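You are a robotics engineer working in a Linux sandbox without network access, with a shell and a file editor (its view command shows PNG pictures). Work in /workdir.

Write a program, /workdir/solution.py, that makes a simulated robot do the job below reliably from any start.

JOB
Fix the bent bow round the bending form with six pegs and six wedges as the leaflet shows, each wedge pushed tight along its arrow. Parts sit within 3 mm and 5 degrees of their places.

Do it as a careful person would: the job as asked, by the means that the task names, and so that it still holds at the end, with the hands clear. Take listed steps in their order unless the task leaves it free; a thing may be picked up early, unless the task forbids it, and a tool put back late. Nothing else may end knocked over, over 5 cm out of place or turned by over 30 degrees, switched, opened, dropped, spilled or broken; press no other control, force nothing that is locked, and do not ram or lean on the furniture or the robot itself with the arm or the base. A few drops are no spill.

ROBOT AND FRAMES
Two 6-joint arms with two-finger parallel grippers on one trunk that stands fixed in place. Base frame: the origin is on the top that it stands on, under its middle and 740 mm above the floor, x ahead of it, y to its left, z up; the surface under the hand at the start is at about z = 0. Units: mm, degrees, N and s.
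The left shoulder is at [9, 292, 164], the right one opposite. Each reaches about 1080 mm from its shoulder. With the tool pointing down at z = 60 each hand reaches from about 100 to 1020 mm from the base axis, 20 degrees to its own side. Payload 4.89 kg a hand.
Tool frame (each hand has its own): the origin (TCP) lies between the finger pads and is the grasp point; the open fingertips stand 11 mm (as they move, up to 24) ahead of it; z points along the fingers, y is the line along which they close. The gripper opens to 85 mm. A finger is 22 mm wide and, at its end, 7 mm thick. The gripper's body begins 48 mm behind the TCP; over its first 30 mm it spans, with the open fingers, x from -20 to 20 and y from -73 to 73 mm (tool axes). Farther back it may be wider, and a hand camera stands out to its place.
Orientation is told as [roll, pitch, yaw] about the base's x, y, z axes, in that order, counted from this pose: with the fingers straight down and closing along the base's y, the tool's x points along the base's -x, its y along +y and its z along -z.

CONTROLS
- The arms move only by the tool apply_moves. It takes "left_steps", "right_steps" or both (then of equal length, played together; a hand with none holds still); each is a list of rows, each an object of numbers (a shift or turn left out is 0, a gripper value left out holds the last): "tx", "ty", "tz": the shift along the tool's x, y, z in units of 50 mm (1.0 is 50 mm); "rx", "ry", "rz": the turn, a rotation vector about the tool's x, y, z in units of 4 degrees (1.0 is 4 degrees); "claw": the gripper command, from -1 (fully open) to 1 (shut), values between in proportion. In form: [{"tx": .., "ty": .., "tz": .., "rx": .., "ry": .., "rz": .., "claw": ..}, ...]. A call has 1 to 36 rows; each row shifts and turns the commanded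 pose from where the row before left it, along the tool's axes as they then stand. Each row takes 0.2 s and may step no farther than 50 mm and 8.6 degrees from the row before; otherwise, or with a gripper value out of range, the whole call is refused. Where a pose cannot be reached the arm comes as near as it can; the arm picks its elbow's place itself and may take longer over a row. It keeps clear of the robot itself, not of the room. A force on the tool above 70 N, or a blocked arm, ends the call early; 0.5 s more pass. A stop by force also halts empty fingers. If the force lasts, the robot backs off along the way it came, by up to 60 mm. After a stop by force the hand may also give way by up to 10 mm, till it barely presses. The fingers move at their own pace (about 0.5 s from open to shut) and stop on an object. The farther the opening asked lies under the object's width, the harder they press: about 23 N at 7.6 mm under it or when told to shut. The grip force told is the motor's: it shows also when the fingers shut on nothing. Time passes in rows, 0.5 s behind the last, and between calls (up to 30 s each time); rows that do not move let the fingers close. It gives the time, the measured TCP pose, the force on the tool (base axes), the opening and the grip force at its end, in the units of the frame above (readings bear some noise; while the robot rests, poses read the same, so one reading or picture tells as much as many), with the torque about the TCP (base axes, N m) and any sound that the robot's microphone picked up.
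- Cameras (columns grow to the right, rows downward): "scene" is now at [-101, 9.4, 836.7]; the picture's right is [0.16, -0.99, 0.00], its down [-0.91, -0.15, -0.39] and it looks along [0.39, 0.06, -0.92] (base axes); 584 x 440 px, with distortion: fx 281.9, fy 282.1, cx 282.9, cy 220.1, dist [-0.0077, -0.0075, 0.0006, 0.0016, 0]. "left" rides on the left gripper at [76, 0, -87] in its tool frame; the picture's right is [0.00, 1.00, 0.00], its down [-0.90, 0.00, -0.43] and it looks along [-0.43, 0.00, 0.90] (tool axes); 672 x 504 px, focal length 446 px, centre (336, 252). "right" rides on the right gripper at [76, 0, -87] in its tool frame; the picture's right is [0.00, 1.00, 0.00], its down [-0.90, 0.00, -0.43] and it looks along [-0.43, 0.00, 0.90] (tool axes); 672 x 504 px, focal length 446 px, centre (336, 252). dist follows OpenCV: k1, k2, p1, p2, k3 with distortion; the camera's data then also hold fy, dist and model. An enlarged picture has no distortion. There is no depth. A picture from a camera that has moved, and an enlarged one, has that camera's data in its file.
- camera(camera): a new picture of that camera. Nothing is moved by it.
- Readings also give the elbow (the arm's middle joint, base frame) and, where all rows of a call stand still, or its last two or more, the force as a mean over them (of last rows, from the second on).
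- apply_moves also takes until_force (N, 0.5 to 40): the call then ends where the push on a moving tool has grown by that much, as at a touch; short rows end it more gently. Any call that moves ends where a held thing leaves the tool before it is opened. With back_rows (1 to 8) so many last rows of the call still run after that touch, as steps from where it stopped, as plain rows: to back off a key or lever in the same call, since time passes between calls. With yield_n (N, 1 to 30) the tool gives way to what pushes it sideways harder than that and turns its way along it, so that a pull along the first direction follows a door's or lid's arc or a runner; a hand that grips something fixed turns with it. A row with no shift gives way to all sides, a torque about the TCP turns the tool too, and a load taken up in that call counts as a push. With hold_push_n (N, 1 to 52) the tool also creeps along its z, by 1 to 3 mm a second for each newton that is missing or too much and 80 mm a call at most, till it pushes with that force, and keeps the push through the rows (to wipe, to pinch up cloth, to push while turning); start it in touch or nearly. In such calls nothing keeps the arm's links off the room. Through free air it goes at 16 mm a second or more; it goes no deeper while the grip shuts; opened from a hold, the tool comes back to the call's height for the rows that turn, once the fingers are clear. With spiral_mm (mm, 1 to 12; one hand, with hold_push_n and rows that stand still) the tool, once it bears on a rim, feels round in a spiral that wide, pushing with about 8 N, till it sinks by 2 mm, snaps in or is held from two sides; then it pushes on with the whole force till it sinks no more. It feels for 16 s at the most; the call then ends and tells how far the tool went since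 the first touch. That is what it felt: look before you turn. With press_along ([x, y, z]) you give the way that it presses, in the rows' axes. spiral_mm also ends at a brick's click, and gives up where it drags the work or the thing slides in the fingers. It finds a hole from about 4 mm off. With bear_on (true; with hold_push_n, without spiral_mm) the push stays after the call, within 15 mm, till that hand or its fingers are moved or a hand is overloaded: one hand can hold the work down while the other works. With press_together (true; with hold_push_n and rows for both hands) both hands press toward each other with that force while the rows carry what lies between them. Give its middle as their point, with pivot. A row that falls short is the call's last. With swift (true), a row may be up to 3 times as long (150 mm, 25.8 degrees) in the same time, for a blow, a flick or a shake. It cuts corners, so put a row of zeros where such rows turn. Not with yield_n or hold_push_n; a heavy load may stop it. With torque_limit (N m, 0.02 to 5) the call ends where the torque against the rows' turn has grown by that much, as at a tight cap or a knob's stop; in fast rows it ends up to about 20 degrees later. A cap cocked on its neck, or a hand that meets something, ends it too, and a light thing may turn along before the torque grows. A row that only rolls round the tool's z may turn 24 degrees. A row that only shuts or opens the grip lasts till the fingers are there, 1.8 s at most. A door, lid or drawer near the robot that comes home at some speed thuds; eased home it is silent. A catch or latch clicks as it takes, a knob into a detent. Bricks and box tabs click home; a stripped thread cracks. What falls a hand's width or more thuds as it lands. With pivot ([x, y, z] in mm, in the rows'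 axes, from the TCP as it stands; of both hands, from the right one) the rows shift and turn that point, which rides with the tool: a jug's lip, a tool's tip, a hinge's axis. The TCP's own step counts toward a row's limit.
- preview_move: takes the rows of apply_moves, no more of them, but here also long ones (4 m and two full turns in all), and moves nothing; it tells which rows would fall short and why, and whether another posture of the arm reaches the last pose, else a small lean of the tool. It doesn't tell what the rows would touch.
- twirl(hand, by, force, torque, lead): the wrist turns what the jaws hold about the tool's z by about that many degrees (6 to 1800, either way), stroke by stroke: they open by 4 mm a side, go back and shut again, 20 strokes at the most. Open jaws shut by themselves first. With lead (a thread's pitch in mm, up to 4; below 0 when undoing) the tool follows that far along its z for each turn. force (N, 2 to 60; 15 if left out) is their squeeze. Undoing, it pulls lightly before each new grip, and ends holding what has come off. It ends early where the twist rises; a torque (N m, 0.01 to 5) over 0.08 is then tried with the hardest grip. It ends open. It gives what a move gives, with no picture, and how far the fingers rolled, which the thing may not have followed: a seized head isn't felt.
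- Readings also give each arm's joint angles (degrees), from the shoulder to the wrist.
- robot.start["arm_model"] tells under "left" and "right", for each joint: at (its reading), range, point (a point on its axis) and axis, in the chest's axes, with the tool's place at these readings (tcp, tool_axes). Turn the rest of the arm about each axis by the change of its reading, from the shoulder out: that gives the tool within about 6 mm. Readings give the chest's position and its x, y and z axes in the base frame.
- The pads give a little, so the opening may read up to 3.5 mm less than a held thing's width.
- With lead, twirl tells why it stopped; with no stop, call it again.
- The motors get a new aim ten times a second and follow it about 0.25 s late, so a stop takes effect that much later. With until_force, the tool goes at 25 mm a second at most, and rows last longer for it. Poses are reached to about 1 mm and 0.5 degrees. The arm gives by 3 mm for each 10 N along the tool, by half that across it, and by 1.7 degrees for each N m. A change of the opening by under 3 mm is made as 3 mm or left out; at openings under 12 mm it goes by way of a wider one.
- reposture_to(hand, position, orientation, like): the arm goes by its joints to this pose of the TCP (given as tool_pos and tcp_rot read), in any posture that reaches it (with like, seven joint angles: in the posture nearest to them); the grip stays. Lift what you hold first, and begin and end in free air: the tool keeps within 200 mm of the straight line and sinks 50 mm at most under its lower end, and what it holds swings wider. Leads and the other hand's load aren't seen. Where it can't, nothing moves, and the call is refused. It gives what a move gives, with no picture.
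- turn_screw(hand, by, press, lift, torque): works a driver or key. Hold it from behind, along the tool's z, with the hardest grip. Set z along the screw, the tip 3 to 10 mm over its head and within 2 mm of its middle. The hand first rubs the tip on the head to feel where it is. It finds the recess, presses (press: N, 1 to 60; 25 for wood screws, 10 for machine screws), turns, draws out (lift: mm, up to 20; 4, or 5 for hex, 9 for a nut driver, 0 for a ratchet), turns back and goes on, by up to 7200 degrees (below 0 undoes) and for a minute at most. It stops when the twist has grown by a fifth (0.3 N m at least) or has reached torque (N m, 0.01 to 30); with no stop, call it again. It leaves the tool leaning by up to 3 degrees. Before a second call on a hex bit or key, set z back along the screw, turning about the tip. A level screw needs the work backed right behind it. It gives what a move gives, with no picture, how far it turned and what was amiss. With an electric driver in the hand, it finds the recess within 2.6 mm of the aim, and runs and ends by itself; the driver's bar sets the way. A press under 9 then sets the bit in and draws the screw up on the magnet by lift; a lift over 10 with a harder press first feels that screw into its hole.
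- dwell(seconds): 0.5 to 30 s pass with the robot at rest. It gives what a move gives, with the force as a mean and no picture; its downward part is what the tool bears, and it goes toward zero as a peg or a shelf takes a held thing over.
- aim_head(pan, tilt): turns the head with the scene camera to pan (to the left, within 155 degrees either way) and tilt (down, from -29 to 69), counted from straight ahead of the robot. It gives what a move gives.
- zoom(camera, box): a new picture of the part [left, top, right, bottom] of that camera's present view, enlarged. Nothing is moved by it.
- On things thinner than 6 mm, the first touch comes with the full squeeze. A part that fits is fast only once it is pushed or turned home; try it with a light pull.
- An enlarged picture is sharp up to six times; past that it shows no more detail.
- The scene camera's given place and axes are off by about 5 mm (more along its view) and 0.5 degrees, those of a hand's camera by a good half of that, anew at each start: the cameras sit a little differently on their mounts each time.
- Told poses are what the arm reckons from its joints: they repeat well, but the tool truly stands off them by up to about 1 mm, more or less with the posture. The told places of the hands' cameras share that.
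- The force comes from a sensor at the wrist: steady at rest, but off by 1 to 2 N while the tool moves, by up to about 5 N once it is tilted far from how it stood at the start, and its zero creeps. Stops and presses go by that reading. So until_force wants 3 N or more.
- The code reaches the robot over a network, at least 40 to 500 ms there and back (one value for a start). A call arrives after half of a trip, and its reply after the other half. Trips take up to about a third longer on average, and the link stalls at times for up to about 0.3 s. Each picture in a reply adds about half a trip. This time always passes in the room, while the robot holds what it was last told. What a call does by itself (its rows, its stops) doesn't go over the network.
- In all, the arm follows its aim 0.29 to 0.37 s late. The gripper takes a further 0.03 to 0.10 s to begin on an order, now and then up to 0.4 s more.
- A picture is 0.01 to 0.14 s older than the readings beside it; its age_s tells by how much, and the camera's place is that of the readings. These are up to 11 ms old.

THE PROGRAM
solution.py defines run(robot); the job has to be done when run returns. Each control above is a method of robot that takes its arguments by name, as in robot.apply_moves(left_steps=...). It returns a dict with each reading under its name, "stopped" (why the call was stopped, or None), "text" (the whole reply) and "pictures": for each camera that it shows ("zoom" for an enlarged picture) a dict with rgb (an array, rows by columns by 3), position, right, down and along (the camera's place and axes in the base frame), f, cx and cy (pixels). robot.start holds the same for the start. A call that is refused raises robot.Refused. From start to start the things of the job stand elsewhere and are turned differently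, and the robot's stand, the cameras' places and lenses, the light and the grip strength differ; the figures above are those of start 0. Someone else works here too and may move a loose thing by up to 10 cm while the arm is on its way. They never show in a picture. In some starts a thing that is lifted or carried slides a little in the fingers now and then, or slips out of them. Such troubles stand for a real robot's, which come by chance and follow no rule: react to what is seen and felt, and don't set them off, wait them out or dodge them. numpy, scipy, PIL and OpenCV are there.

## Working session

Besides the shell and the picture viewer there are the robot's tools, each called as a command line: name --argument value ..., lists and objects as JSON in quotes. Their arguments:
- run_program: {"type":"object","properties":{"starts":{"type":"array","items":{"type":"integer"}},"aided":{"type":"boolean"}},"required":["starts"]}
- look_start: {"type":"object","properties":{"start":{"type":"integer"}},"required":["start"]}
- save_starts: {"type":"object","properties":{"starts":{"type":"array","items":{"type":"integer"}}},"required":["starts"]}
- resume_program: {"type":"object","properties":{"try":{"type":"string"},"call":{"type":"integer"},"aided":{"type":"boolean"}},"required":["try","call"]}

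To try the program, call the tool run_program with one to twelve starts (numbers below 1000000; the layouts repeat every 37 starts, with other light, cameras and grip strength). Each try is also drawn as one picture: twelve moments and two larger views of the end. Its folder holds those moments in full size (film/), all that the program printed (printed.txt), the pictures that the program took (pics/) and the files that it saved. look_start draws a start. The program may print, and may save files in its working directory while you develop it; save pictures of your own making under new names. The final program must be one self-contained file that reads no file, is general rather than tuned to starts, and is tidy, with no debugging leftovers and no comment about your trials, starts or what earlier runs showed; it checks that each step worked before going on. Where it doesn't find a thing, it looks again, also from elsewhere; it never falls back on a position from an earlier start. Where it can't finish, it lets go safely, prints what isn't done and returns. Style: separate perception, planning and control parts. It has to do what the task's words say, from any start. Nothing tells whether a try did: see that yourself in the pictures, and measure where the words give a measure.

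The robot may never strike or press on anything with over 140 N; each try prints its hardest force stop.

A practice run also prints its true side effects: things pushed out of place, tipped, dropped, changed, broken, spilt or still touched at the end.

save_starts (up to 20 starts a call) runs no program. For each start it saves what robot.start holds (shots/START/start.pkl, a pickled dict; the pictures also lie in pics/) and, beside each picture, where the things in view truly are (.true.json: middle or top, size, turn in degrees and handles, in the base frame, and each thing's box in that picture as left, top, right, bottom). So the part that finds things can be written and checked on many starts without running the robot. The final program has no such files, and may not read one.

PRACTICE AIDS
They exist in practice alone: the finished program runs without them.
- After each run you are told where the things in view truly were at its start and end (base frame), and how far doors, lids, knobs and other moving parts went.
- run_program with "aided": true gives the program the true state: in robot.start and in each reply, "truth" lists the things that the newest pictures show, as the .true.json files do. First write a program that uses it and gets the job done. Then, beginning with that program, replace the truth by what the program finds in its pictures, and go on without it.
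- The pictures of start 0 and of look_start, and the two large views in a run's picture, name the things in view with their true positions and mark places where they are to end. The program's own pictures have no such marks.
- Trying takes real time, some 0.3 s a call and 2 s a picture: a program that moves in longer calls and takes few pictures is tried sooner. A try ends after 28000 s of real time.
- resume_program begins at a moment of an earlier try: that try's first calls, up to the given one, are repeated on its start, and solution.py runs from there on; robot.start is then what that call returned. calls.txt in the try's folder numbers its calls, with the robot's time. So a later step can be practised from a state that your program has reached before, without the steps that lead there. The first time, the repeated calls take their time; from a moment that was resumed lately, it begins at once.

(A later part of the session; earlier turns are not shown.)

```bash
cd /workdir && cat src/30_planning.py; cat dev/tail.py; cat dev/lg.sh; cat build.sh
```

```text
# =============================================================================
# Planning: the arms' reach, clear routes and choices of grip
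# =============================================================================

TRUNK = [Rod((0, 0, 0), (-65, 0, 330), 27), Rod((-65, 0, 330), (-110, 0, 900), 27),
         Solid(shift(), circle(np.arange(0, 360, 30)) * 58, 0, 40)]
MOST_TWIST = 172.0


class Arm:
    """One arm's geometry. All of its methods take tool poses, one or a stack."""

    def __init__(self, model, chest):
        base, shoulder, _, elbow, wrist, bend, flange = np.array(model["point"]) + chest
        across, along = np.array(model["axis"])[[1, 6]]
        self.base, self.side = base, np.sign(base[1])
        self.shoulder_offset = abs((shoulder - base) @ across)
        self.wrist_offset = abs((bend - base) @ across)
        self.upper_arm = np.linalg.norm(np.cross(elbow - shoulder, across))
        self.forearm = np.linalg.norm(np.cross(wrist - elbow, across))
        self.wrist_link = np.linalg.norm(np.cross(flange - bend, along))
        self.hand = abs((model["tcp"] + chest - bend) @ along)

    def posture(self, tools):
        """Whether poses are in reach, the hand's turn, and where the joints are."""
        centre = tools[..., :3, 3] - self.hand * tools[..., :3, 2]
        out = centre - self.base
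        radius = np.hypot(out[..., 0], out[..., 1])
        heading = np.degrees(np.arctan2(out[..., 1], out[..., 0])
                             + self.side * np.arcsin(np.minimum(1, self.wrist_offset / radius)))
        ahead, left = circle(heading), circle(heading + 90)
        link = unit(np.cross(tools[..., :3, 2], left))
        twist = np.degrees(np.arctan2(-(link * tools[..., :3, 1]).sum(-1),
                                      -(link * tools[..., :3, 0]).sum(-1)))
        bend = centre - self.wrist_link * link
        forward, up = ((bend - self.base) * ahead).sum(-1), bend[..., 2] - self.base[2]
        span = np.hypot(forward, up)
        rise = np.arctan2(up, forward) + np.arccos(np.clip(
            (self.upper_arm ** 2 + span ** 2 - self.forearm ** 2) / (2 * self.upper_arm * span),
            -1, 1))
        upper = self.upper_arm * (np.cos(rise)[..., None] * ahead
                                  + np.sin(rise)[..., None] * (0, 0, 1))
        inward = -self.side * left
        shoulder = self.base + self.shoulder_offset * inward
        reached = ((radius > self.wrist_offset + 25) & (np.abs(twist) < MOST_TWIST)
                   & (span > 148) & (span < self.upper_arm + self.forearm - 15))
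        return reached, heading + twist, (shoulder, shoulder + upper, self.base + upper,
                                          bend - self.wrist_offset * inward, bend, centre)

    def links(self, tools):
        """The arm as rods, from its base out."""
        joints = self.posture(tools)[2]
        base = np.broadcast_to(self.base, joints[0].shape)
        chain = (base * (1, 1, 0), base, *joints, tools[..., :3, 3] - 100 * tools[..., :3, 2])
        return [Rod(*ends, radius) for *ends, radius
                in zip(chain, chain[1:], (76, 70, 60, 62, 48, 46, 46, 44))]

    def as_obstacles(self, tool):
        return self.links(tool) + [Solid(tool, oblong((-57, -73), (100, 73)), -125, FINGERTIP)]

    def coordinates(self, tool):
        """A pose as place, lean and yaw, the yaw counted on the way the wrist turns."""
        axis = np.cross((0, 0, -1.0), tool[:3, 2])
        lean = unit(axis) * np.degrees(np.arctan2(np.linalg.norm(axis), -tool[2, 2]))
        yaw = yaw_of(inverse(turn(*lean)) @ tool @ FINGERS_DOWN)
        wound = self.posture(tool)[1]
        return np.r_[place_of(tool), lean[:2], wound + wrap(yaw - wound)]


def track_through(stops, pace, turn_pace):
    """The poses on straight lines between stops, which are given as coordinates."""
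    rows = []
    for a, b in zip(stops, stops[1:]):
        turning = np.linalg.norm((b - a)[3:5]) + abs(b[5] - a[5])
        count = np.ceil(max(np.linalg.norm((b - a)[:3]) / pace, turning / turn_pace, 1))
        rows.extend(np.linspace(a, b, int(count) + 1)[1:])
    rows, track = np.array(rows), np.tile(np.eye(4), (len(rows), 1, 1))
    lean = Rotation.from_rotvec(rows[:, [3, 4, 5]] * (1, 1, 0), degrees=True)
    yaw = Rotation.from_rotvec(rows[:, [3, 4, 5]] * (0, 0, 1), degrees=True)
    track[:, :3, :3], track[:, :3, 3] = (lean * yaw).as_matrix(), rows[:, :3]
    return track @ FINGERS_DOWN


def hand_points(opening, load=None):
    """Points on the hand, and on a part that it holds, in the tool frame."""
    clouds = [] if load is None else [carry(load.pose, load.shape.sparse)]
    for low, high in gripper_boxes(opening) + CAMERA_BOXES:
        spacing = 8 if low[2] > -20 else 22
        points = lattice(*(np.linspace(a, b, int(np.ceil((b - a) / spacing)) + 1)
                           for a, b in zip(low, high)))
        clouds.append(points[(np.isclose(points, low) | np.isclose(points, high)).sum(1) >= 2])
    return np.vstack(clouds)


def clearance(arm, tools, body, obstacles):
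    """For each pose, how far the hand and arm stay from the obstacles and each other."""
    links = arm.links(tools)
    points = body @ tools[:, :3, :3].transpose(0, 2, 1) + tools[:, None, :3, 3]
    shares = np.linspace(0, 1, 5)[:, None, None]
    beads = np.concatenate([rod.start + shares * (rod.end - rod.start) for rod in links[2:]])
    points = np.concatenate([beads.transpose(1, 0, 2), points], axis=1)
    radii = np.r_[np.repeat([rod.radius for rod in links[2:]], len(shares)), np.zeros(len(body))]
    beyond_forearm = slice(3 * len(shares), None)
    gaps = np.full(points.shape[:2], np.inf)
    for rod in links[:3]:
        gaps[:, beyond_forearm] = np.minimum(gaps[:, beyond_forearm],
                                             rod.distance(points[:, beyond_forearm]))
    for obstacle in obstacles:
        low = points[..., 2] - radii < obstacle.top + 30
        gaps[low] = np.minimum(gaps[low], obstacle.distance(points[low]) - obstacle.margin)
    return np.where(arm.posture(tools)[0], (gaps - radii).min(1), -np.inf)


def detours(arm, start, goal):
    """Lists of stops that lead from one pose to another, the likeliest first.

    They go straight, or up and over, or up and on an arc round the arm's base.
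    """
    a, b = arm.coordinates(start), arm.coordinates(goal)
    yield [a, b]
    first, last = (np.degrees(np.arctan2(*(end[:3] - arm.base)[1::-1])) for end in (a, b))
    headings = np.linspace(first, last, 2 + int(abs(last - first) // 25))
    for z in np.arange(min(a[2], b[2]), max(420, a[2] + 1, b[2] + 1), 45):
        over_a, over_b = (np.r_[end[:2], max(z, end[2]), end[3:]] for end in (a, b))
        yield [a, over_a, over_b, b]
        for radius in (400, 320, 500, 600):
            arc = np.linspace(a, b, len(headings))
            arc[:, :3] = arm.base * (1, 1, 0) + radius * circle(headings) + (0, 0, z)
            yield [a, over_a, *arc, over_b, b]


def clear_routes(arm, start, goal, body, obstacles):
    """Routes that keep well off the obstacles, or as far off as their ends do."""
    ends = np.array([start, goal])
    at_ends = np.nan_to_num(clearance(arm, ends, body, obstacles), neginf=0.0)
    tight = []
    for stops in detours(arm, start, goal):
        track = track_through(stops, 16, 6)
        if np.abs(np.diff(arm.posture(track)[1])).max(initial=0) > 90:
            continue
        away = np.linalg.norm(track[:, None, :3, 3] - ends[:, :3, 3], axis=2)
        allowed = (at_ends - 1 + 0.2 * np.maximum(away - 60, 0)).min(1)
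        gaps = clearance(arm, track, body, obstacles)
        if (gaps >= np.minimum(allowed, 14)).all():
            yield stops
        elif (gaps >= np.minimum(allowed, 4)).all():
            tight.append(stops)
    yield from tight


def way_out(tool):
    """The poses by which a hand leaves a grip: up, then back along the fingers."""
    lifted = shift(z=30) @ tool
    return [lifted, lifted @ shift(z=-55)]


def way_in(arm, tool):
    """The way out of a grip, backward, as a track."""
    stops = [arm.coordinates(pose) for pose in way_out(tool)[::-1] + [tool]]
    return np.concatenate([[way_out(tool)[-1]], track_through(stops, 15, 6)])


def rest_pose(arm):
    """Where a hand waits: off to its own side."""
    x, y, _ = arm.base + 380 * circle(arm.side * 100)
    return hand_down(x, y, 340, arm.side * 80)


def overlooks(arm, point, heights, obstacles):
    """Poses from which a hand's camera has a point in the middle of its view."""
    facing = np.degrees(np.arctan2(*(point - arm.base)[1::-1]))
    poses = np.array([hand_down(*(point - circle(facing + yaw) * back)[:2], z, facing + yaw)
                      for yaw in (0, 45, -45, 90, -90, 135, -135, 180) for z in heights
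                      for back in (0.15 * z, 0.45 * z)])
    return list(poses[clearance(arm, poses, hand_points(FULL_OPENING), obstacles) > 15])


# ---- choosing a grip

Load = namedtuple("Load", "shape pose")
Load.__doc__ = "A part in the hand, with its pose in the tool frame."
Move = namedtuple("Move", "arm part grip take target parked")
Move.__doc__ = """Taking a part with the tool at `take` and bringing it to the pose `target`.
That is its place on the board, unless it is to be `parked` there in some posture."""


class Planner:
    """Chooses which part to take, with which arm and by which grip.

    The grips of the moves in `failed` are not offered again.
    """

    def __init__(self, bench, arms, failed):
        self.bench, self.arms, self.failed = bench, arms, failed

    def robot(self, arm):
        """What stands in an arm's way while the other one rests."""
        return TRUNK + joined(other.as_obstacles(rest_pose(other))
                              for other in self.arms if other is not arm)

    def has_failed(self, arm, take):
        return any(move.arm is arm and max(difference(move.take, take)) < 6
                   for move in self.failed)

    def takes(self, arm, part, part_grips, but=None, least=0.5):
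        """The grips that are free, each with its tool pose and a cost."""
        others = self.bench.room()[1:] + self.bench.things(but or part) + self.robot(arm)
        for grip, yaw in itertools.product(part_grips, part.posture.alike):
            tool = part.spot @ turn(z=yaw) @ grip.pose
            body = hand_points(grip.opening)
            if clearance(arm, tool[None], body, [self.bench.top])[0] > 1:
                gap = clearance(arm, way_in(arm, tool), body, others).min()
                if gap > least:
                    yield grip, tool, 12 * max(0, 10 - gap) + 2 * tilt_of(tool) + grip.width

    def can_give(self, move):
        """Whether the hand can bring the part of a move to its target."""
        load = Load(move.part.shape, inverse(move.take) @ move.part.pose)
        way = way_in(move.arm, move.target @ inverse(load.pose))
        things, room = self.bench.things(move.part), self.bench.room() + self.robot(move.arm)
        empty, laden = hand_points(move.grip.opening), hand_points(move.grip.width, load)
        return (clearance(move.arm, way, empty, room + things * bool(move.parked)).min() > 1
                and clearance(move.arm, way[:1], laden, room + things)[0] > 1
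                and any(clear_routes(move.arm, way_out(move.take)[-1], way[0], laden,
                                     room + things)))

    def free_poses(self, part, posture):
        """Where a part could be put down: a wedge on the form, the rest on the table."""
        bench, yaws = self.bench, np.arange(0, 360, 30)
        if part.shape is WEDGE:
            yield from (bench.board @ level(0, 0, FORM_TOP, yaw) @ posture.rest for yaw in yaws)
            return
        spots = bench.spots(40).reshape(-1, 3)
        spots = spots[np.argsort(np.linalg.norm(spots - place_of(part.spot), axis=1))]
        others = bench.room()[1:] + bench.things(part) + joined(map(self.robot, self.arms))
        room = 25 if part.shape is BOW else 80
        for spot, yaw in itertools.product(spots[:400], yaws):
            pose = level(*spot, yaw) @ posture.rest
            points = carry(pose, part.shape.sparse)
            if (bench.on_table(points, room).all()
                    and all(other.distance(points).min() > room for other in others)):
                yield pose

    def parking(self, part, posture, final_grips):
        """Poses to put a part down in, from which it can be taken on with ease."""
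        onward = posture.turning if turns_needed(posture) else final_grips[:2]
        usable = (pose for pose in self.free_poses(part, posture) if any(
            any(self.takes(arm, resting(posture, pose), onward, but=part, least=5))
            for arm in self.arms))
        return list(itertools.islice(usable, 24))

    def options(self, part, goals, kind):
        """Moves of one kind for a part, each with a cost."""
        final_grips, turns = [grip for grip, _ in goals], turns_needed(part.posture)
        part_grips, parked = {
            "final": (final_grips * (turns == 0), None),
            "turn": (part.posture.turning, POSTURES[part.shape][turns - 1]),
            "shift": (part.posture.shifting, part.posture)}[kind]
        free = [(arm, *take) for arm in self.arms for take in self.takes(arm, part, part_grips)]
        targets = self.parking(part, parked, final_grips) if free and parked else []
        for arm, grip, take, cost in free:
            cost += 0.3 * np.linalg.norm(place_of(part.spot) - arm.base)
            if not parked:
                rank = [each is grip for each in final_grips].index(True)
                targets, cost = goals[rank][1], cost + 25 * rank
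            for target in targets:
                give = target @ inverse(part.pose) @ take
                turning = abs(arm.posture(give)[1] - arm.posture(take)[1])
                yield (cost + 0.1 * turning + 0.1 * apart(give, take),
                       Move(arm, part, grip, take, target, parked))

    def moves(self, shape, goals, busy_arm):
        """The moves that bring a part of this shape on toward its place, the best first.

        `goals` are pairs of a grip and the poses that it can bring the part to. What
        lies on the board comes first, then what needs no regrasp.
        """
        for on_board, kind in itertools.product((True, False), ("final", "turn", "shift")):
            options = joined(self.options(part, goals, kind) for part in self.bench.all_of(shape)
                             if self.bench.on_board(part.centre) == on_board)
            options.sort(key=lambda option: option[0] + 40 * (option[1].arm is not busy_arm))
            for _, move in options:
                if not self.has_failed(move.arm, move.take) and self.can_give(move):
                    yield move


def bow_goals(board):
    """The bow is laid down forward of its seat, leaving room for the inner finger."""
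    return [(grip, [board @ shift(x=26 + abs(angle) / 5) @ BOW_SEAT])
            for angle in (0, 15, -15, 30, -30) for grip in bow_grips(angle)]


def peg_goals(board, station):
    targets = [board @ station.peg @ turn(z=yaw) for yaw in range(0, 360, 30)]
    return [(grip, targets) for grip in PEG_UPRIGHT.shifting[:2]]


def wedge_path(station):
    """The states that a wedge goes through from where it is put down.

    It starts swung out, with room for a finger between it and the bow.
    """
    if station.on_leg:
        states = (0, 2.0, 21), (8, 1.0, 10), (14, 0.8, 4), (20, 0.5, 0), (24, 0.3, 0)
    else:
        states = (1, 1.8, 18), (10, 0.7, 10), (16, 0.3, 5), (21, 0.2, 1), (24, 0.8, -2)
    return [WedgeState(*state) for state in states]


def on_path(station, advance):
    """The state on a wedge's path that has this advance."""
    advances, gaps, swings = np.transpose(wedge_path(station))
    return WedgeState(advance, np.interp(advance, advances, gaps),
                      np.interp(advance, advances, swings))


def can_push(station, state):
    """Whether a wedge lies so that a push takes it between its peg and the bow."""
    _, gap, swing = on_path(station, state.advance)
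    return -8 < state.advance < 35 and abs(state.gap - gap) < 4 and abs(state.swing - swing) < 11


def wedge_goals(board, station):
    target = board @ station.wedge_at(*wedge_path(station)[0])
    return [(wedge_grips(-29, station.side, [station.lean], low=7)[0], [target])]


def behind_wedge(station, state):
    """The shut hand at a wedge's thick end, in the board's frame."""
    outward = -station.side * (7 if station.on_leg else 5)
    lean = np.interp(state.advance, (10, 21), (station.lean, 0))
    top_edge = station.wedge_at(*state) @ shift(-WEDGE_LENGTH / 2, outward, WEDGE.height / 2)
    return (top_edge @ turn(y=lean) @ shift(-FINGER_HALF_WIDTH, 0, FINGERTIP + 5 - WEDGE.height)
            @ turn(x=180))


def pushing_track(station, state):
    """The shut hand's poses that take a wedge from a state to the end of its path."""
    first = behind_wedge(station, on_path(station, state.advance))
    rear = carry(inverse(first) @ station.wedge_at(*state), WEDGE.sparse)[:, 0].min()
    onward = [each for each in wedge_path(station) if each.advance > state.advance + 2]
    return [first @ shift(x=rear - FINGER_HALF_WIDTH - room) for room in (4, 0)] + [
        behind_wedge(station, each) for each in onward]


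# ---------------- development hooks
import pickle,sys,time,traceback,builtins
np.set_printoptions(suppress=True,precision=2,linewidth=200)
_G=globals(); LOG=open('log.txt','w'); DEV={'calls':0,'truth':[],'n':0,'t0':time.time()}
def log(*a): builtins.print(*a,file=LOG,flush=True)
def print(*a): builtins.print(*a); log('#####',*a,'| call',DEV['calls'],'real %.0f'%(time.time()-DEV['t0']))
def say(p): return f"({p[0,3]:.1f},{p[1,3]:.1f},{p[2,3]:.1f}) yaw {yaw_of(p):.1f} tilt {tilt_of(p):.1f}"
def near(name,p,r=45): return [(t['centre'],t['yaw'],t['tilt']) for t in DEV['truth'] if name in t['name'] and (name=='peg block' or 'block' not in t['name']) and np.hypot(*(np.array(t['centre'][:2])-p[:2,3]))<r]
class Spy:
    def __init__(s,r): s.r=r; s.start=r.start; s.Refused=r.Refused
    def __getattr__(s,k):
        f=getattr(s.r,k)
        def call(**o):
            DEV['calls']+=1; r=f(**o)
            if r.get('truth'): DEV['truth']=r['truth']
            who=sys._getframe(2).f_code.co_name+'<'+sys._getframe(3).f_code.co_name+'<'+sys._getframe(4).f_code.co_name
            if k=='apply_moves':
                n='left' if 'left_steps' in o else 'right'
                extra=[f'{a}={b}' for a,b in r.items() if a not in('t','text','truth','stopped','pictures','taken') and not a.startswith(('left_','right_','chest','head','stopped in','left joints','right joints'))]
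                log(f" {DEV['calls']} t{r['t']} {n[0]} {who} rows {len(o[n+'_steps'])}",r[n+'_tool_pos'],r[n+'_tcp_rot'],'F',r[n+'_ft_force'],'T',r[n+'_ft_torque'],'w',r[n+'_gripper_width'],('STOP '+r['stopped'][:130]) if r['stopped'] else '',*extra)
            elif k=='preview_move':
                if 'short' in r['text']: log(f" {DEV['calls']} preview",r['text'][:40],r['text'][r['text'].find('('):][:90])
            else: log(f" {DEV['calls']} {k} {who}",o)
            return r
        return call
def snap(view,tag,*fits):
    im=np.clip(view.tone**2-4,0,255).astype(np.uint8)
    for shape,pose in fits:
        for u,v in view.pixels(shape.edges(pose,view.eye)[0]):
            if abs(u)<5000 and abs(v)<5000: cv2.circle(im,(int(round(u*8)),int(round(v*8))),4,(0,255,0),-1,cv2.LINE_AA,3)
    cv2.imwrite(f"v{DEV['calls']:03d}_{tag}.jpg",im[...,::-1])
def hook(name,after,owner=None):
    f=getattr(owner,name) if owner else _G[name]
    def g(*a,**k):
        r=f(*a,**k); after(r,*a,**k); return r
    setattr(owner,name,g) if owner else _G.__setitem__(name,g)
def pname(p): return [k for k,v in _G.items() if v is p][0]
def _fp(r,view,bench,shape,**k):
    log('  find',shape.name,[(pname(p.posture),say(p.spot),near(shape.name,p.pose)) for p in r])
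    if r: snap(view,shape.name[:5],*[(shape,p.pose) for p in r])
hook('find_parts',_fp)
hook('identify',lambda r,view,shape,c,*a: log('   identify',shape.name,c.round(),r[0] and (pname(r[0].posture),say(r[0].spot)),round(r[1],2)))
def _rf(r,view,part,*a,**k):
    if sys._getframe(2).f_code.co_name!='identify': log('   refit',part.shape.name,say(r[0].spot),round(r[1],2),near(part.shape.name,r[0].pose,25))
    if 'least_seen' in k: snap(view,'hover',(part.shape,r[0].pose))
hook('refit',_rf)
def _rl(r,view,tool,shape,held,others):
    d=inverse(PAD)@r[0]@inverse(held)@PAD
    log('  load',shape.name,'moved',place_of(d),rotation_of(d),round(r[1],2),say(tool@r[0]),near(shape.name,tool@r[0],25)); snap(view,'load',(shape,tool@r[0]))
hook('refit_load',_rl)
def _rw(r,view,board,st,*a):
    p=board@st.wedge_at(*r[0]); log('  wedge',np.array(r[0]),round(r[1],2),near('wedge',p,25)); snap(view,'wedge',(WEDGE,p),(ARROW_HEAD,board@st.arrow))
hook('read_wedge',_rw)
hook('board_at_arrow',lambda r,v,b,*a: log('  arrow',(r-b)[:2,3]))
hook('calibrate',lambda r,*a,**k: log('  CAL',place_of(r[0]),rotation_of(r[0]),say(r[1])))
hook('read_bow',lambda r,*a: log('  bow',say(r[0]),round(r[1],2)))
hook('find_table',lambda r,*a: log('  table',r))
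hook('approach',lambda r,*a: log('  MOVE',pname(r.part.posture),say(r.part.spot),'take',say(r.take@FINGERS_DOWN),'target',say(r.target),'parked',r.parked and pname(r.parked),'w',round(r.grip.width)),Handler)
class _P(pickle.Pickler):
    def persistent_id(s,o):
        if isinstance(o,(Shape,Posture)): return pname(o)
        if isinstance(o,Station): return STATIONS.index(o)+1000
        if isinstance(o,Link): return 'link'
        if isinstance(o,type) and _G.get(o.__name__) is o: return o.__name__
class _U(pickle.Unpickler):
    def persistent_load(s,k): return s.link if k=='link' else STATIONS[k-1000] if isinstance(k,int) else _G[k]
def _save(job,name):
    st=dict(job.__dict__,failed=[]); st['head']=(job.head.mount,job.head.colour); st['busy']=job.hands.index(job.busy)
    part=lambda p:(p.posture,p.spot)
    st['hands']=[(h.mount,h.colour,h.board,h.load and tuple(h.load)) for h in job.hands]
    b=job.bench; st['bench']=b and (b.board,b.table,[part(p) for p in b.loose],{k:part(p) for k,p in b.fitted.items()})
    with open(f"state_{DEV['calls']}.pkl",'wb') as f: _P(f).dump((name,st))
def load_state(robot,path,start):
    s0=pickle.load(open(f'/workdir/shots/{start%37}/start.pkl','rb'))
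    robot.start=dict(robot.start,arm_model=s0['arm_model'],pictures=s0['pictures'])
    for k,v in s0.items(): robot.start.setdefault(k,v)
    job=Job(robot); u=_U(open(path,'rb')); u.link=job.link; name,st=u.load()
    job.head.mount,job.head.colour=st.pop('head'); job.busy=job.hands[st.pop('busy')]
    for h,v in zip(job.hands,st.pop('hands')): h.mount,h.colour,h.board,h.load=*v[:3],v[3] and Load(*v[3])
    b=st.pop('bench'); job.bench=Bench(*b[:2]); job.bench.loose=[Part(*p) for p in b[2]]; job.bench.fitted={k:Part(*p) for k,p in b[3].items()}
    job.__dict__.update(st); DEV['calls']=int(path.split('_')[-1][:-4])
    return job,name
hook('attempt',lambda r,job,name,*a: _save(job,name),Job)
_run=run
def main(robot): _run(robot)
def run(robot):
    try: main(Spy(robot))
    except Exception: print(traceback.format_exc())
#!/bin/bash
# lg.sh run from to : compact log between call numbers
awk -v a=$2 -v b=$3 '{ if ($1 ~ /^[0-9]+$/) c=$1; if (c>=a && c<=b) print }' runs/$1*/log.txt | grep -v "${4:-identify}" | sed 's/follow<move<//; s/follow<travel</T:/; s/STOP stopped in row/STOP/; s/([a-z]* hand): the force on the tool changed by as much as was asked.*//; s/ T \[[^]]*\]//; s/{.camera.: //' | cut -c1-${5:-210}
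#!/bin/bash
# build.sh [tail]  -> solution.py
cd /workdir; cat src/*.py $@ > solution.py; python3 -m py_compile solution.py
```

```bash
cd /workdir && for r in 018_start22 018_start8; do echo == $r; grep -n "#####" runs/$r/log.txt | cut -c1-100 | head -30; done; grep -A400 "done: set the right shoulder peg" runs/018_start22/log.txt | grep -E "wedge \[|push_wedge|#####" | grep -v camera | sed 's/follow<move<//; s/ T \[[^]]*\]//' | cut -c1-170 | head -120
```

```text
== 018_start22
156:##### done: find the parts | call 65 real 89
193:##### done: lay the bow | call 97 real 135
213:##### done: set the left crown peg | call 116 real 162
231:##### done: set the left leg peg | call 132 real 182
249:##### done: set the left shoulder peg | call 148 real 202
268:##### done: set the right crown peg | call 165 real 224
287:##### done: set the right leg peg | call 182 real 245
306:##### done: set the right shoulder peg | call 199 real 265
385:##### done: drive the left crown wedge | call 257 real 353
425:##### done: drive the left leg wedge | call 285 real 381
470:##### done: drive the left shoulder wedge | call 316 real 416
483:##### done: check the wedges with the left ones in | call 325 real 424
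532:##### done: drive the right crown wedge | call 358 real 465
587:##### done: drive the right leg wedge | call 399 real 508
646:##### done: drive the right shoulder wedge | call 442 real 556
671:##### done: check the wedges with the right ones in | call 460 real 572
== 018_start8
152:##### done: find the parts | call 65 real 84
183:##### done: lay the bow | call 93 real 130
203:##### done: set the left crown peg | call 112 real 155
223:##### done: set the left leg peg | call 130 real 188
241:##### done: set the left shoulder peg | call 146 real 208
260:##### done: set the right crown peg | call 163 real 229
279:##### done: set the right leg peg | call 180 real 246
298:##### done: set the right shoulder peg | call 197 real 265
342:##### done: drive the left crown wedge | call 227 real 294
477:##### drive the left leg wedge: the wedge does not come tight in its place | call 330 real 468
579:##### drive the left leg wedge: the wedge does not come tight in its place | call 411 real 618
681:##### drive the left leg wedge: the wedge does not come tight in its place | call 492 real 798
783:##### drive the left leg wedge: the wedge does not come tight in its place | call 573 real 972
885:##### drive the left leg wedge: the wedge does not come tight in its place | call 654 real 1150
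987:##### drive the left leg wedge: the wedge does not come tight in its place | call 735 real 1316
1089:##### drive the left leg wedge: the wedge does not come tight in its place | call 816 real 1452
1191:##### drive the left leg wedge: the wedge does not come tight in its place | call 897 real 1590
1195:##### NOT DONE: drive the left leg wedge | call 901 real 1594
1196:##### NOT DONE: drive the left shoulder wedge | call 901 real 1594
1197:##### NOT DONE: check the wedges with the left ones in | call 901 real 1594
1198:##### NOT DONE: drive the right crown wedge | call 901 real 1594
1199:##### NOT DONE: drive the right leg wedge | call 901 real 1594
1200:##### NOT DONE: drive the right shoulder wedge | call 901 real 1594
1201:##### NOT DONE: check the wedges with the right ones in | call 901 real 1594
##### done: set the right shoulder peg | call 199 real 265
   identify wedge [ 266. -286.   -0.] ('WEDGE_UPRIGHT', '(266.4,-285.2,0.0) yaw 104.8 tilt 0.0') 0.92
  wedge [ 1.43  2.44 18.97] 0.92 [([483.0, 20.0, 41.0], 137.0, 0)]
 216 t450.7 r push_wedge rows 2 [516.3, -5.8, 95.6] [-0.1, -15.0, -44.3] F [1.0, 0.3, -0.5] w 0.0 
 217 t453.4 r push_wedge rows 8 [516.9, -5.9, 62.3] [-0.1, -14.9, -44.3] F [0.4, 0.7, 0.2] w 0.0 
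 218 t457.2 r push_wedge rows 14 [487.8, 0.1, 58.8] [0.2, -0.3, -64.3] F [0.5, 0.2, -0.2] w 0.0 
  wedge [23.97 -1.8   5.69] 0.92 [([466.0, 35.0, 41.0], 124.0, 0)]
 220 t459.8 r push_wedge rows 4 [486.1, 2.2, 58.7] [0.2, -0.3, -64.3] F [0.9, 0.1, -0.5] w 0.0 
  wedge [26.71 -1.86  4.01] 0.91 [([464.0, 37.0, 41.0], 122.0, 0)]
 222 t462.2 r push_wedge rows 3 [484.8, 2.9, 58.6] [0.2, -0.4, -64.3] F [1.7, -1.3, -0.3] w 0.0 
  wedge [27.99 -1.24  2.74] 0.93 [([463.0, 38.0, 41.0], 121.0, 0)]
 224 t464.4 r push_wedge rows 2 [483.2, 2.5, 58.8] [0.2, -0.4, -64.3] F [2.0, -1.1, -0.6] w 0.0 
  wedge [28.49  0.27 -0.07] 0.92 [([463.0, 38.0, 41.0], 118.0, 0)]
 226 t467.2 r push_wedge rows 6 [484.8, -1.5, 107.3] [0.2, -0.3, -64.3] F [-0.1, 0.4, -1.3] w 0.0 
  wedge [28.9   0.61 -0.55] 0.92 [([463.0, 38.0, 41.0], 117.0, 0)]
  wedge [28.9   0.74 -1.04] 0.91 [([463.0, 38.0, 41.0], 117.0, 0)]
  wedge [28.93  0.79 -1.2 ] 0.92 [([463.0, 38.0, 41.0], 117.0, 0)]
  wedge [28.82  0.66 -0.69] 0.92 [([463.0, 38.0, 41.0], 117.0, 0)]
  wedge [28.82  0.64 -0.72] 0.91 [([463.0, 38.0, 41.0], 117.0, 0)]
  wedge [28.82  0.77 -1.17] 0.91 [([463.0, 38.0, 41.0], 117.0, 0)]
  wedge [28.84  0.85 -1.24] 0.91 [([463.0, 38.0, 41.0], 117.0, 0)]
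  wedge [28.68  0.64 -0.51] 0.91 [([463.0, 38.0, 41.0], 117.0, 0)]
##### done: drive the left crown wedge | call 257 real 353
   identify wedge [ 158. -124.   -0.] ('WEDGE_UPRIGHT', '(158.2,-124.0,0.0) yaw -169.1 tilt 0.0') 0.94
  wedge [-1.42  2.28 21.88] 0.92 [([320.0, 127.0, 41.0], -152.0, 0)]
 274 t664.3 r push_wedge rows 2 [358.1, 155.2, 92.3] [0.3, 0.0, 27.7] F [0.3, 0.5, -0.5] w 0.0 
 275 t666.9 r push_wedge rows 8 [357.2, 154.9, 58.2] [-0.1, -0.3, 27.2] F [0.5, 1.1, 0.0] w 0.0 
 276 t671.0 r push_wedge rows 16 [339.3, 126.8, 59.1] [0.1, 0.0, 7.0] F [0.3, 0.8, -0.1] w 0.0 
  wedge [22.97 -0.1   2.6 ] 0.87 [([300.0, 116.0, 41.0], -171.0, 0)]
 278 t673.6 r push_wedge rows 4 [335.7, 125.9, 59.0] [0.1, 0.0, 7.0] F [0.6, 0.7, -0.3] w 0.0 
  wedge [27.24 -0.23  0.61] 0.86 [([296.0, 115.0, 41.0], -173.0, 0)]
 280 t675.7 r push_wedge rows 2 [334.5, 126.3, 59.1] [0.1, 0.0, 7.0] F [1.8, 0.5, -0.1] w 0.0 
  wedge [27.98 -0.22  0.72] 0.85 [([295.0, 115.0, 41.0], -173.0, 0)]
 282 t678.7 r push_wedge rows 6 [338.8, 126.3, 107.5] [0.1, 0.0, 7.0] F [0.0, 0.5, -0.9] w 0.0 
  wedge [28.14 -0.18  0.84] 0.9 [([295.0, 115.0, 41.0], -173.0, 0)]
##### done: drive the left leg wedge | call 285 real 381
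   identify wedge [ 492. -477.   -0.] ('WEDGE_UPRIGHT', '(492.5,-475.1,0.0) yaw 113.7 tilt 0.0') 0.91
  wedge [-1.28  3.94 17.37] 0.91 [([420.0, 111.0, 41.0], -175.0, 0)]
 303 t718.9 r push_wedge rows 2 [464.2, 121.0, 92.1] [0.1, 0.1, 6.1] F [0.4, 0.6, 0.0] w 0.0 
 304 t721.4 r push_wedge rows 8 [464.6, 120.2, 59.3] [0.1, 0.1, 5.6] F [-0.2, 1.3, -0.2] w 0.0 
 305 t725.8 r push_wedge rows 17 [436.1, 102.0, 59.2] [-0.1, -0.4, -13.9] F [0.7, 0.8, -0.7] w 0.0 
  wedge [23.13 -1.96  6.35] 0.9 [([395.0, 108.0, 41.0], 174.0, 0)]
 307 t728.6 r push_wedge rows 4 [432.3, 102.5, 59.0] [-0.1, -0.4, -13.9] F [1.3, 0.4, -0.4] w 0.0 
  wedge [27.17 -2.01  4.07] 0.9 [([391.0, 108.0, 41.0], 172.0, 0)]
 309 t730.7 r push_wedge rows 2 [431.3, 101.2, 59.1] [-0.1, -0.5, -13.9] F [1.6, 0.3, 0.1] w 0.0 
  wedge [28.22 -0.69  1.61] 0.91 [([391.0, 108.0, 41.0], 170.0, 0)]
 311 t732.8 r push_wedge rows 2 [431.0, 100.3, 59.1] [-0.1, -0.4, -13.9] F [0.8, 0.4, 0.0] w 0.0 
  wedge [28.35  0.16  0.1 ] 0.92 [([391.0, 108.0, 41.0], 168.0, 0)]
 313 t735.8 r push_wedge rows 6 [434.1, 99.2, 107.0] [-0.1, -0.4, -13.9] F [-0.1, 0.7, -0.9] w 0.0 
  wedge [28.45  0.2   0.13] 0.91 [([391.0, 108.0, 41.0], 168.0, 0)]
##### done: drive the left shoulder wedge | call 316 real 416
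  wedge [28.27  0.79 -0.72] 0.9 [([464.0, 38.0, 41.0], 117.0, 0)]
  wedge [28.12 -0.2   0.82] 0.89 [([295.0, 115.0, 41.0], -173.0, 0)]
  wedge [28.42  0.16  0.17] 0.9 [([391.0, 108.0, 41.0], 168.0, 0)]
##### done: check the wedges with the left ones in | call 325 real 424
   identify wedge [ 644. -314.   -0.] ('WEDGE_UPRIGHT', '(638.3,-307.3,0.0) yaw -106.9 tilt 0.0') 0.87
   identify wedge [ 638. -307.    0.] ('WEDGE_UPRIGHT', '(638.2,-308.9,0.0) yaw -106.9 tilt 0.0') 0.9
  wedge [ 1.43  1.23 17.33] 0.9 [([482.0, -29.0, 41.0], -135.0, 0)]
 345 t794.3 r push_wedge rows 2 [516.5, -2.2, 96.2] [0.2, -14.8, 44.0] F [0.6, 1.1, -0.1] w 0.0 
 346 t796.9 r push_wedge rows 8 [516.6, -2.0, 62.0] [-0.2, -15.1, 44.6] F [0.4, 1.1, 0.1] w 0.0 
 347 t800.7 r push_wedge rows 14 [487.9, -7.7, 58.5] [0.2, -0.4, 63.6] F [0.6, 0.9, -0.5] w 0.0 
  wedge [22.1  -1.65  6.58] 0.89 [([467.0, -43.0, 41.0], -124.0, 0)]
 349 t803.4 r push_wedge rows 5 [485.2, -11.3, 58.6] [0.2, -0.5, 63.5] F [0.9, 1.4, 0.1] w 0.0 
  wedge [26.64 -1.77  4.15] 0.9 [([464.0, -47.0, 41.0], -122.0, 0)]
 351 t805.9 r push_wedge rows 3 [483.7, -11.8, 58.8] [0.2, -0.5, 63.5] F [0.3, 1.6, -0.3] w 0.0 
  wedge [27.69 -0.53  1.5 ] 0.9 [([464.0, -47.0, 41.0], -119.0, 0)]
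 353 t808.0 r push_wedge rows 2 [482.5, -11.3, 58.8] [0.2, -0.4, 63.5] F [0.6, 1.6, 0.2] w 0.0 
  wedge [28.07  0.56 -0.38] 0.91 [([464.0, -48.0, 41.0], -117.0, 0)]
 355 t811.0 r push_wedge rows 6 [483.9, -7.8, 106.5] [0.2, -0.4, 63.5] F [0.7, 0.8, -0.6] w 0.0 
  wedge [28.24  0.87 -0.89] 0.91 [([464.0, -48.0, 41.0], -117.0, 0)]
##### done: drive the right crown wedge | call 358 real 465
   identify wedge [ 242. -198.   -0.] ('WEDGE_UPRIGHT', '(242.4,-198.4,0.0) yaw -162.0 tilt 0.0') 0.86
   identify wedge [352.  -4.  54.] ('WEDGE_UPRIGHT', '(352.8,-3.6,54.0) yaw -149.5 tilt 0.0') 0.89
  wedge [ 0.98  1.59 20.57] 0.85 [([318.0, -136.0, 41.0], 153.0, 0)]
 388 t870.8 r push_wedge rows 2 [356.4, -160.2, 92.4] [0.3, -0.1, -26.5] F [0.4, 1.0, 0.1] w 0.0 
 389 t873.4 r push_wedge rows 8 [356.8, -160.3, 58.5] [-0.2, -0.3, -26.5] F [0.4, 0.4, 0.0] w 0.0 
 390 t877.4 r push_wedge rows 15 [338.8, -134.9, 58.8] [0.2, 0.2, -6.7] F [0.9, 0.7, -0.6] w 0.0 
  wedge [21.82  0.74  0.59] 0.84 [([299.0, -125.0, 41.0], 172.0, 0)]
 392 t880.2 r push_wedge rows 5 [334.7, -134.5, 59.1] [0.2, 0.1, -6.7] F [3.0, 0.3, -0.6] w 0.0 
  wedge [26.19  0.3  -0.26] 0.85 [([295.0, -124.0, 41.0], 173.0, 0)]
 394 t882.3 r push_wedge rows 2 [334.2, -134.5, 59.1] [0.2, 0.1, -6.7] F [3.9, 0.2, -0.4] w 0.0 
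  wedge [28.79 -0.36  0.89] 0.84 [([294.0, -124.0, 41.0], 173.0, 0)]
 396 t885.2 r push_wedge rows 6 [336.8, -135.7, 106.8] [0.2, 0.2, -6.7] F [-0.1, 0.7, -1.3] w 0.0 
  wedge [28.8   0.01  0.55] 0.84 [([294.0, -124.0, 41.0], 173.0, 1)]
##### done: drive the right leg wedge | call 399 real 508
   identify wedge [ 244. -435.    0.] ('WEDGE_UPRIGHT', '(244.8,-433.7,0.0) yaw -56.3 tilt 0.0') 0.95
   identify wedge [352.  -4.  54.] ('WEDGE_UPRIGHT', '(352.6,-4.2,54.0) yaw -59.9 tilt 0.0') 0.9
  wedge [ 1.43  1.97 17.1 ] 0.9 [([417.0, -120.0, 41.0], 175.0, 0)]
 429 t951.5 r push_wedge rows 2 [461.9, -128.0, 92.7] [-0.1, 0.0, -5.7] F [0.1, 0.9, 0.0] w 0.0 
 430 t954.1 r push_wedge rows 8 [461.0, -127.6, 58.4] [-0.1, 0.1, -5.7] F [0.3, 0.9, 0.3] w 0.0 
 431 t958.2 r push_wedge rows 15 [435.9, -110.1, 58.9] [0.1, -0.1, 13.8] F [1.1, -0.1, -0.7] w 0.0 
  wedge [23.61 -1.51  5.24] 0.83 [([395.0, -117.0, 41.0], -173.0, 0)]
 433 t960.6 r push_wedge rows 4 [433.1, -109.8, 58.7] [0.1, -0.1, 13.8] F [0.8, 0.7, -0.2] w 0.0 
  wedge [26.2  -1.81  4.1 ] 0.8 [([392.0, -117.0, 41.0], -172.0, 0)]
 435 t963.0 r push_wedge rows 3 [431.8, -109.5, 58.9] [0.2, -0.1, 13.7] F [2.1, 1.2, 0.1] w 0.0 
  wedge [27.31 -0.91  2.34] 0.88 [([391.0, -118.0, 41.0], -171.0, 0)]
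 437 t965.1 r push_wedge rows 2 [431.0, -108.3, 58.8] [0.2, -0.1, 13.8] F [2.0, 1.0, -0.4] w 0.0 
  wedge [27.86  0.29  0.15] 0.91 [([391.0, -118.0, 41.0], -168.0, 0)]
 439 t968.4 r push_wedge rows 7 [434.3, -107.5, 107.5] [0.2, -0.1, 13.8] F [0.7, 1.4, -0.8] w 0.0 
  wedge [28.18  0.34  0.03] 0.9 [([391.0, -118.0, 41.0], -168.0, 0)]
##### done: drive the right shoulder wedge | call 442 real 556
  wedge [28.22  0.62 -0.52] 0.92 [([464.0, 38.0, 41.0], 117.0, 0)]
  wedge [27.09  0.22  0.64] 0.89 [([296.0, 115.0, 41.0], -173.0, 0)]
  wedge [28.1   0.03  0.75] 0.91 [([391.0, 108.0, 41.0], 169.0, 0)]
  wedge [28.11  0.77 -0.94] 0.9 [([464.0, -47.0, 41.0], -117.0, 0)]
  wedge [28.56 -0.22  0.88] 0.86 [([294.0, -124.0, 41.0], 173.0, 0)]
  wedge [28.31  0.35  0.07] 0.91 [([391.0, -118.0, 41.0], -168.0, 0)]
##### done: check the wedges with the right ones in | call 460 real 572
```

```bash
cd /workdir && ls runs/018_start22 | grep -v "^v[0-9]" | head -40; ls runs/018_start22/film; cat shots/22/pics/*scene*.true.json | head -c 2500
```

```text
calls.txt
film
film.png
log.txt
pics
printed.txt
solution.py
state_116.pkl
state_132.pkl
state_148.pkl
state_165.pkl
state_182.pkl
state_199.pkl
state_257.pkl
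state_285.pkl
state_316.pkl
state_325.pkl
state_358.pkl
state_399.pkl
state_442.pkl
state_460.pkl
state_65.pkl
state_97.pkl
00_0s.png
01_29s.png
02_81s.png
03_110s.png
04_146s.png
05_218s.png
06_273s.png
07_381s.png
08_491s.png
09_667s.png
10_914s.png
11_1009s.png
{"time_s": 0.0, "things": [{"name": "bent oak bow", "centre": [397.0, 355.0, 10.0], "size": [228.0, 209.0, 20.0], "yaw": 84.0, "tilt": 0, "foot_top_z": [0.0, 20.0], "box": [149, 198, 214, 248]}, {"name": "walnut peg", "centre": [446.0, -286.0, 40.0], "size": [16.0, 16.0, 68.0], "yaw": -95.0, "tilt": 0, "foot_top_z": [6.0, 74.0], "box": [340, 186, 347, 197]}, {"name": "cherry wedge", "centre": [638.0, -310.0, 11.0], "size": [60.0, 18.0, 22.0], "yaw": -106.0, "tilt": 0, "foot_top_z": [0.0, 22.0], "box": [331, 156, 346, 164]}, {"name": "walnut peg", "centre": [442.0, -336.0, 40.0], "size": [16.0, 16.0, 68.0], "yaw": -95.0, "tilt": 0, "foot_top_z": [6.0, 74.0], "box": [353, 186, 361, 197]}, {"name": "cherry wedge", "centre": [265.0, -286.0, 11.0], "size": [60.0, 18.0, 22.0], "yaw": 105.0, "tilt": 0, "foot_top_z": [0.0, 22.0], "box": [345, 233, 362, 243]}, {"name": "walnut peg", "centre": [437.0, -385.0, 40.0], "size": [16.0, 16.0, 68.0], "yaw": -95.0, "tilt": 0, "foot_top_z": [6.0, 74.0], "box": [365, 186, 373, 197]}, {"name": "cherry wedge", "centre": [242.0, -199.0, 11.0], "size": [60.0, 18.0, 22.0], "yaw": -162.0, "tilt": 0, "foot_top_z": [0.0, 22.0], "box": [324, 237, 335, 254]}, {"name": "walnut peg", "centre": [496.0, -290.0, 40.0], "size": [16.0, 16.0, 68.0], "yaw": -95.0, "tilt": 0, "foot_top_z": [6.0, 74.0], "box": [339, 176, 346, 187]}, {"name": "cherry wedge", "centre": [492.0, -476.0, 11.0], "size": [60.0, 18.0, 22.0], "yaw": 114.0, "tilt": 0, "foot_top_z": [0.0, 22.0], "box": [379, 178, 393, 189]}, {"name":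 "walnut peg", "centre": [492.0, -340.0, 40.0], "size": [16.0, 16.0, 68.0], "yaw": -95.0, "tilt": 0, "foot_top_z": [6.0, 74.0], "box": [351, 176, 358, 187]}, {"name": "cherry wedge", "centre": [158.0, -125.0, 11.0], "size": [60.0, 18.0, 22.0], "yaw": -169.0, "tilt": 0, "foot_top_z": [0.0, 22.0], "box": [308, 261, 317, 280]}, {"name": "walnut peg", "centre": [487.0, -390.0, 40.0], "size": [16.0, 16.0, 68.0], "yaw": -95.0, "tilt": 0, "foot_top_z": [6.0, 74.0], "box": [364, 175, 372, 186]}, {"name": "leaflet", "centre": [624.0, 0.0, 133.0], "size": [420.0, 193.0, 265.0], "yaw": -90.0, "tilt": 0, "foot_top_z": [0.0, 265.0], "box": [203, 105, 321, 191]}, {"name": "peg block", "centre": [467.0, -338.0, 13.0], "size": [145.0, 95.0, 26.0], "yaw": -95.0, "tilt": 0, "foot_top_z": [0.0, 26.0], "box": [334, 181, 374, 203]}]}
```

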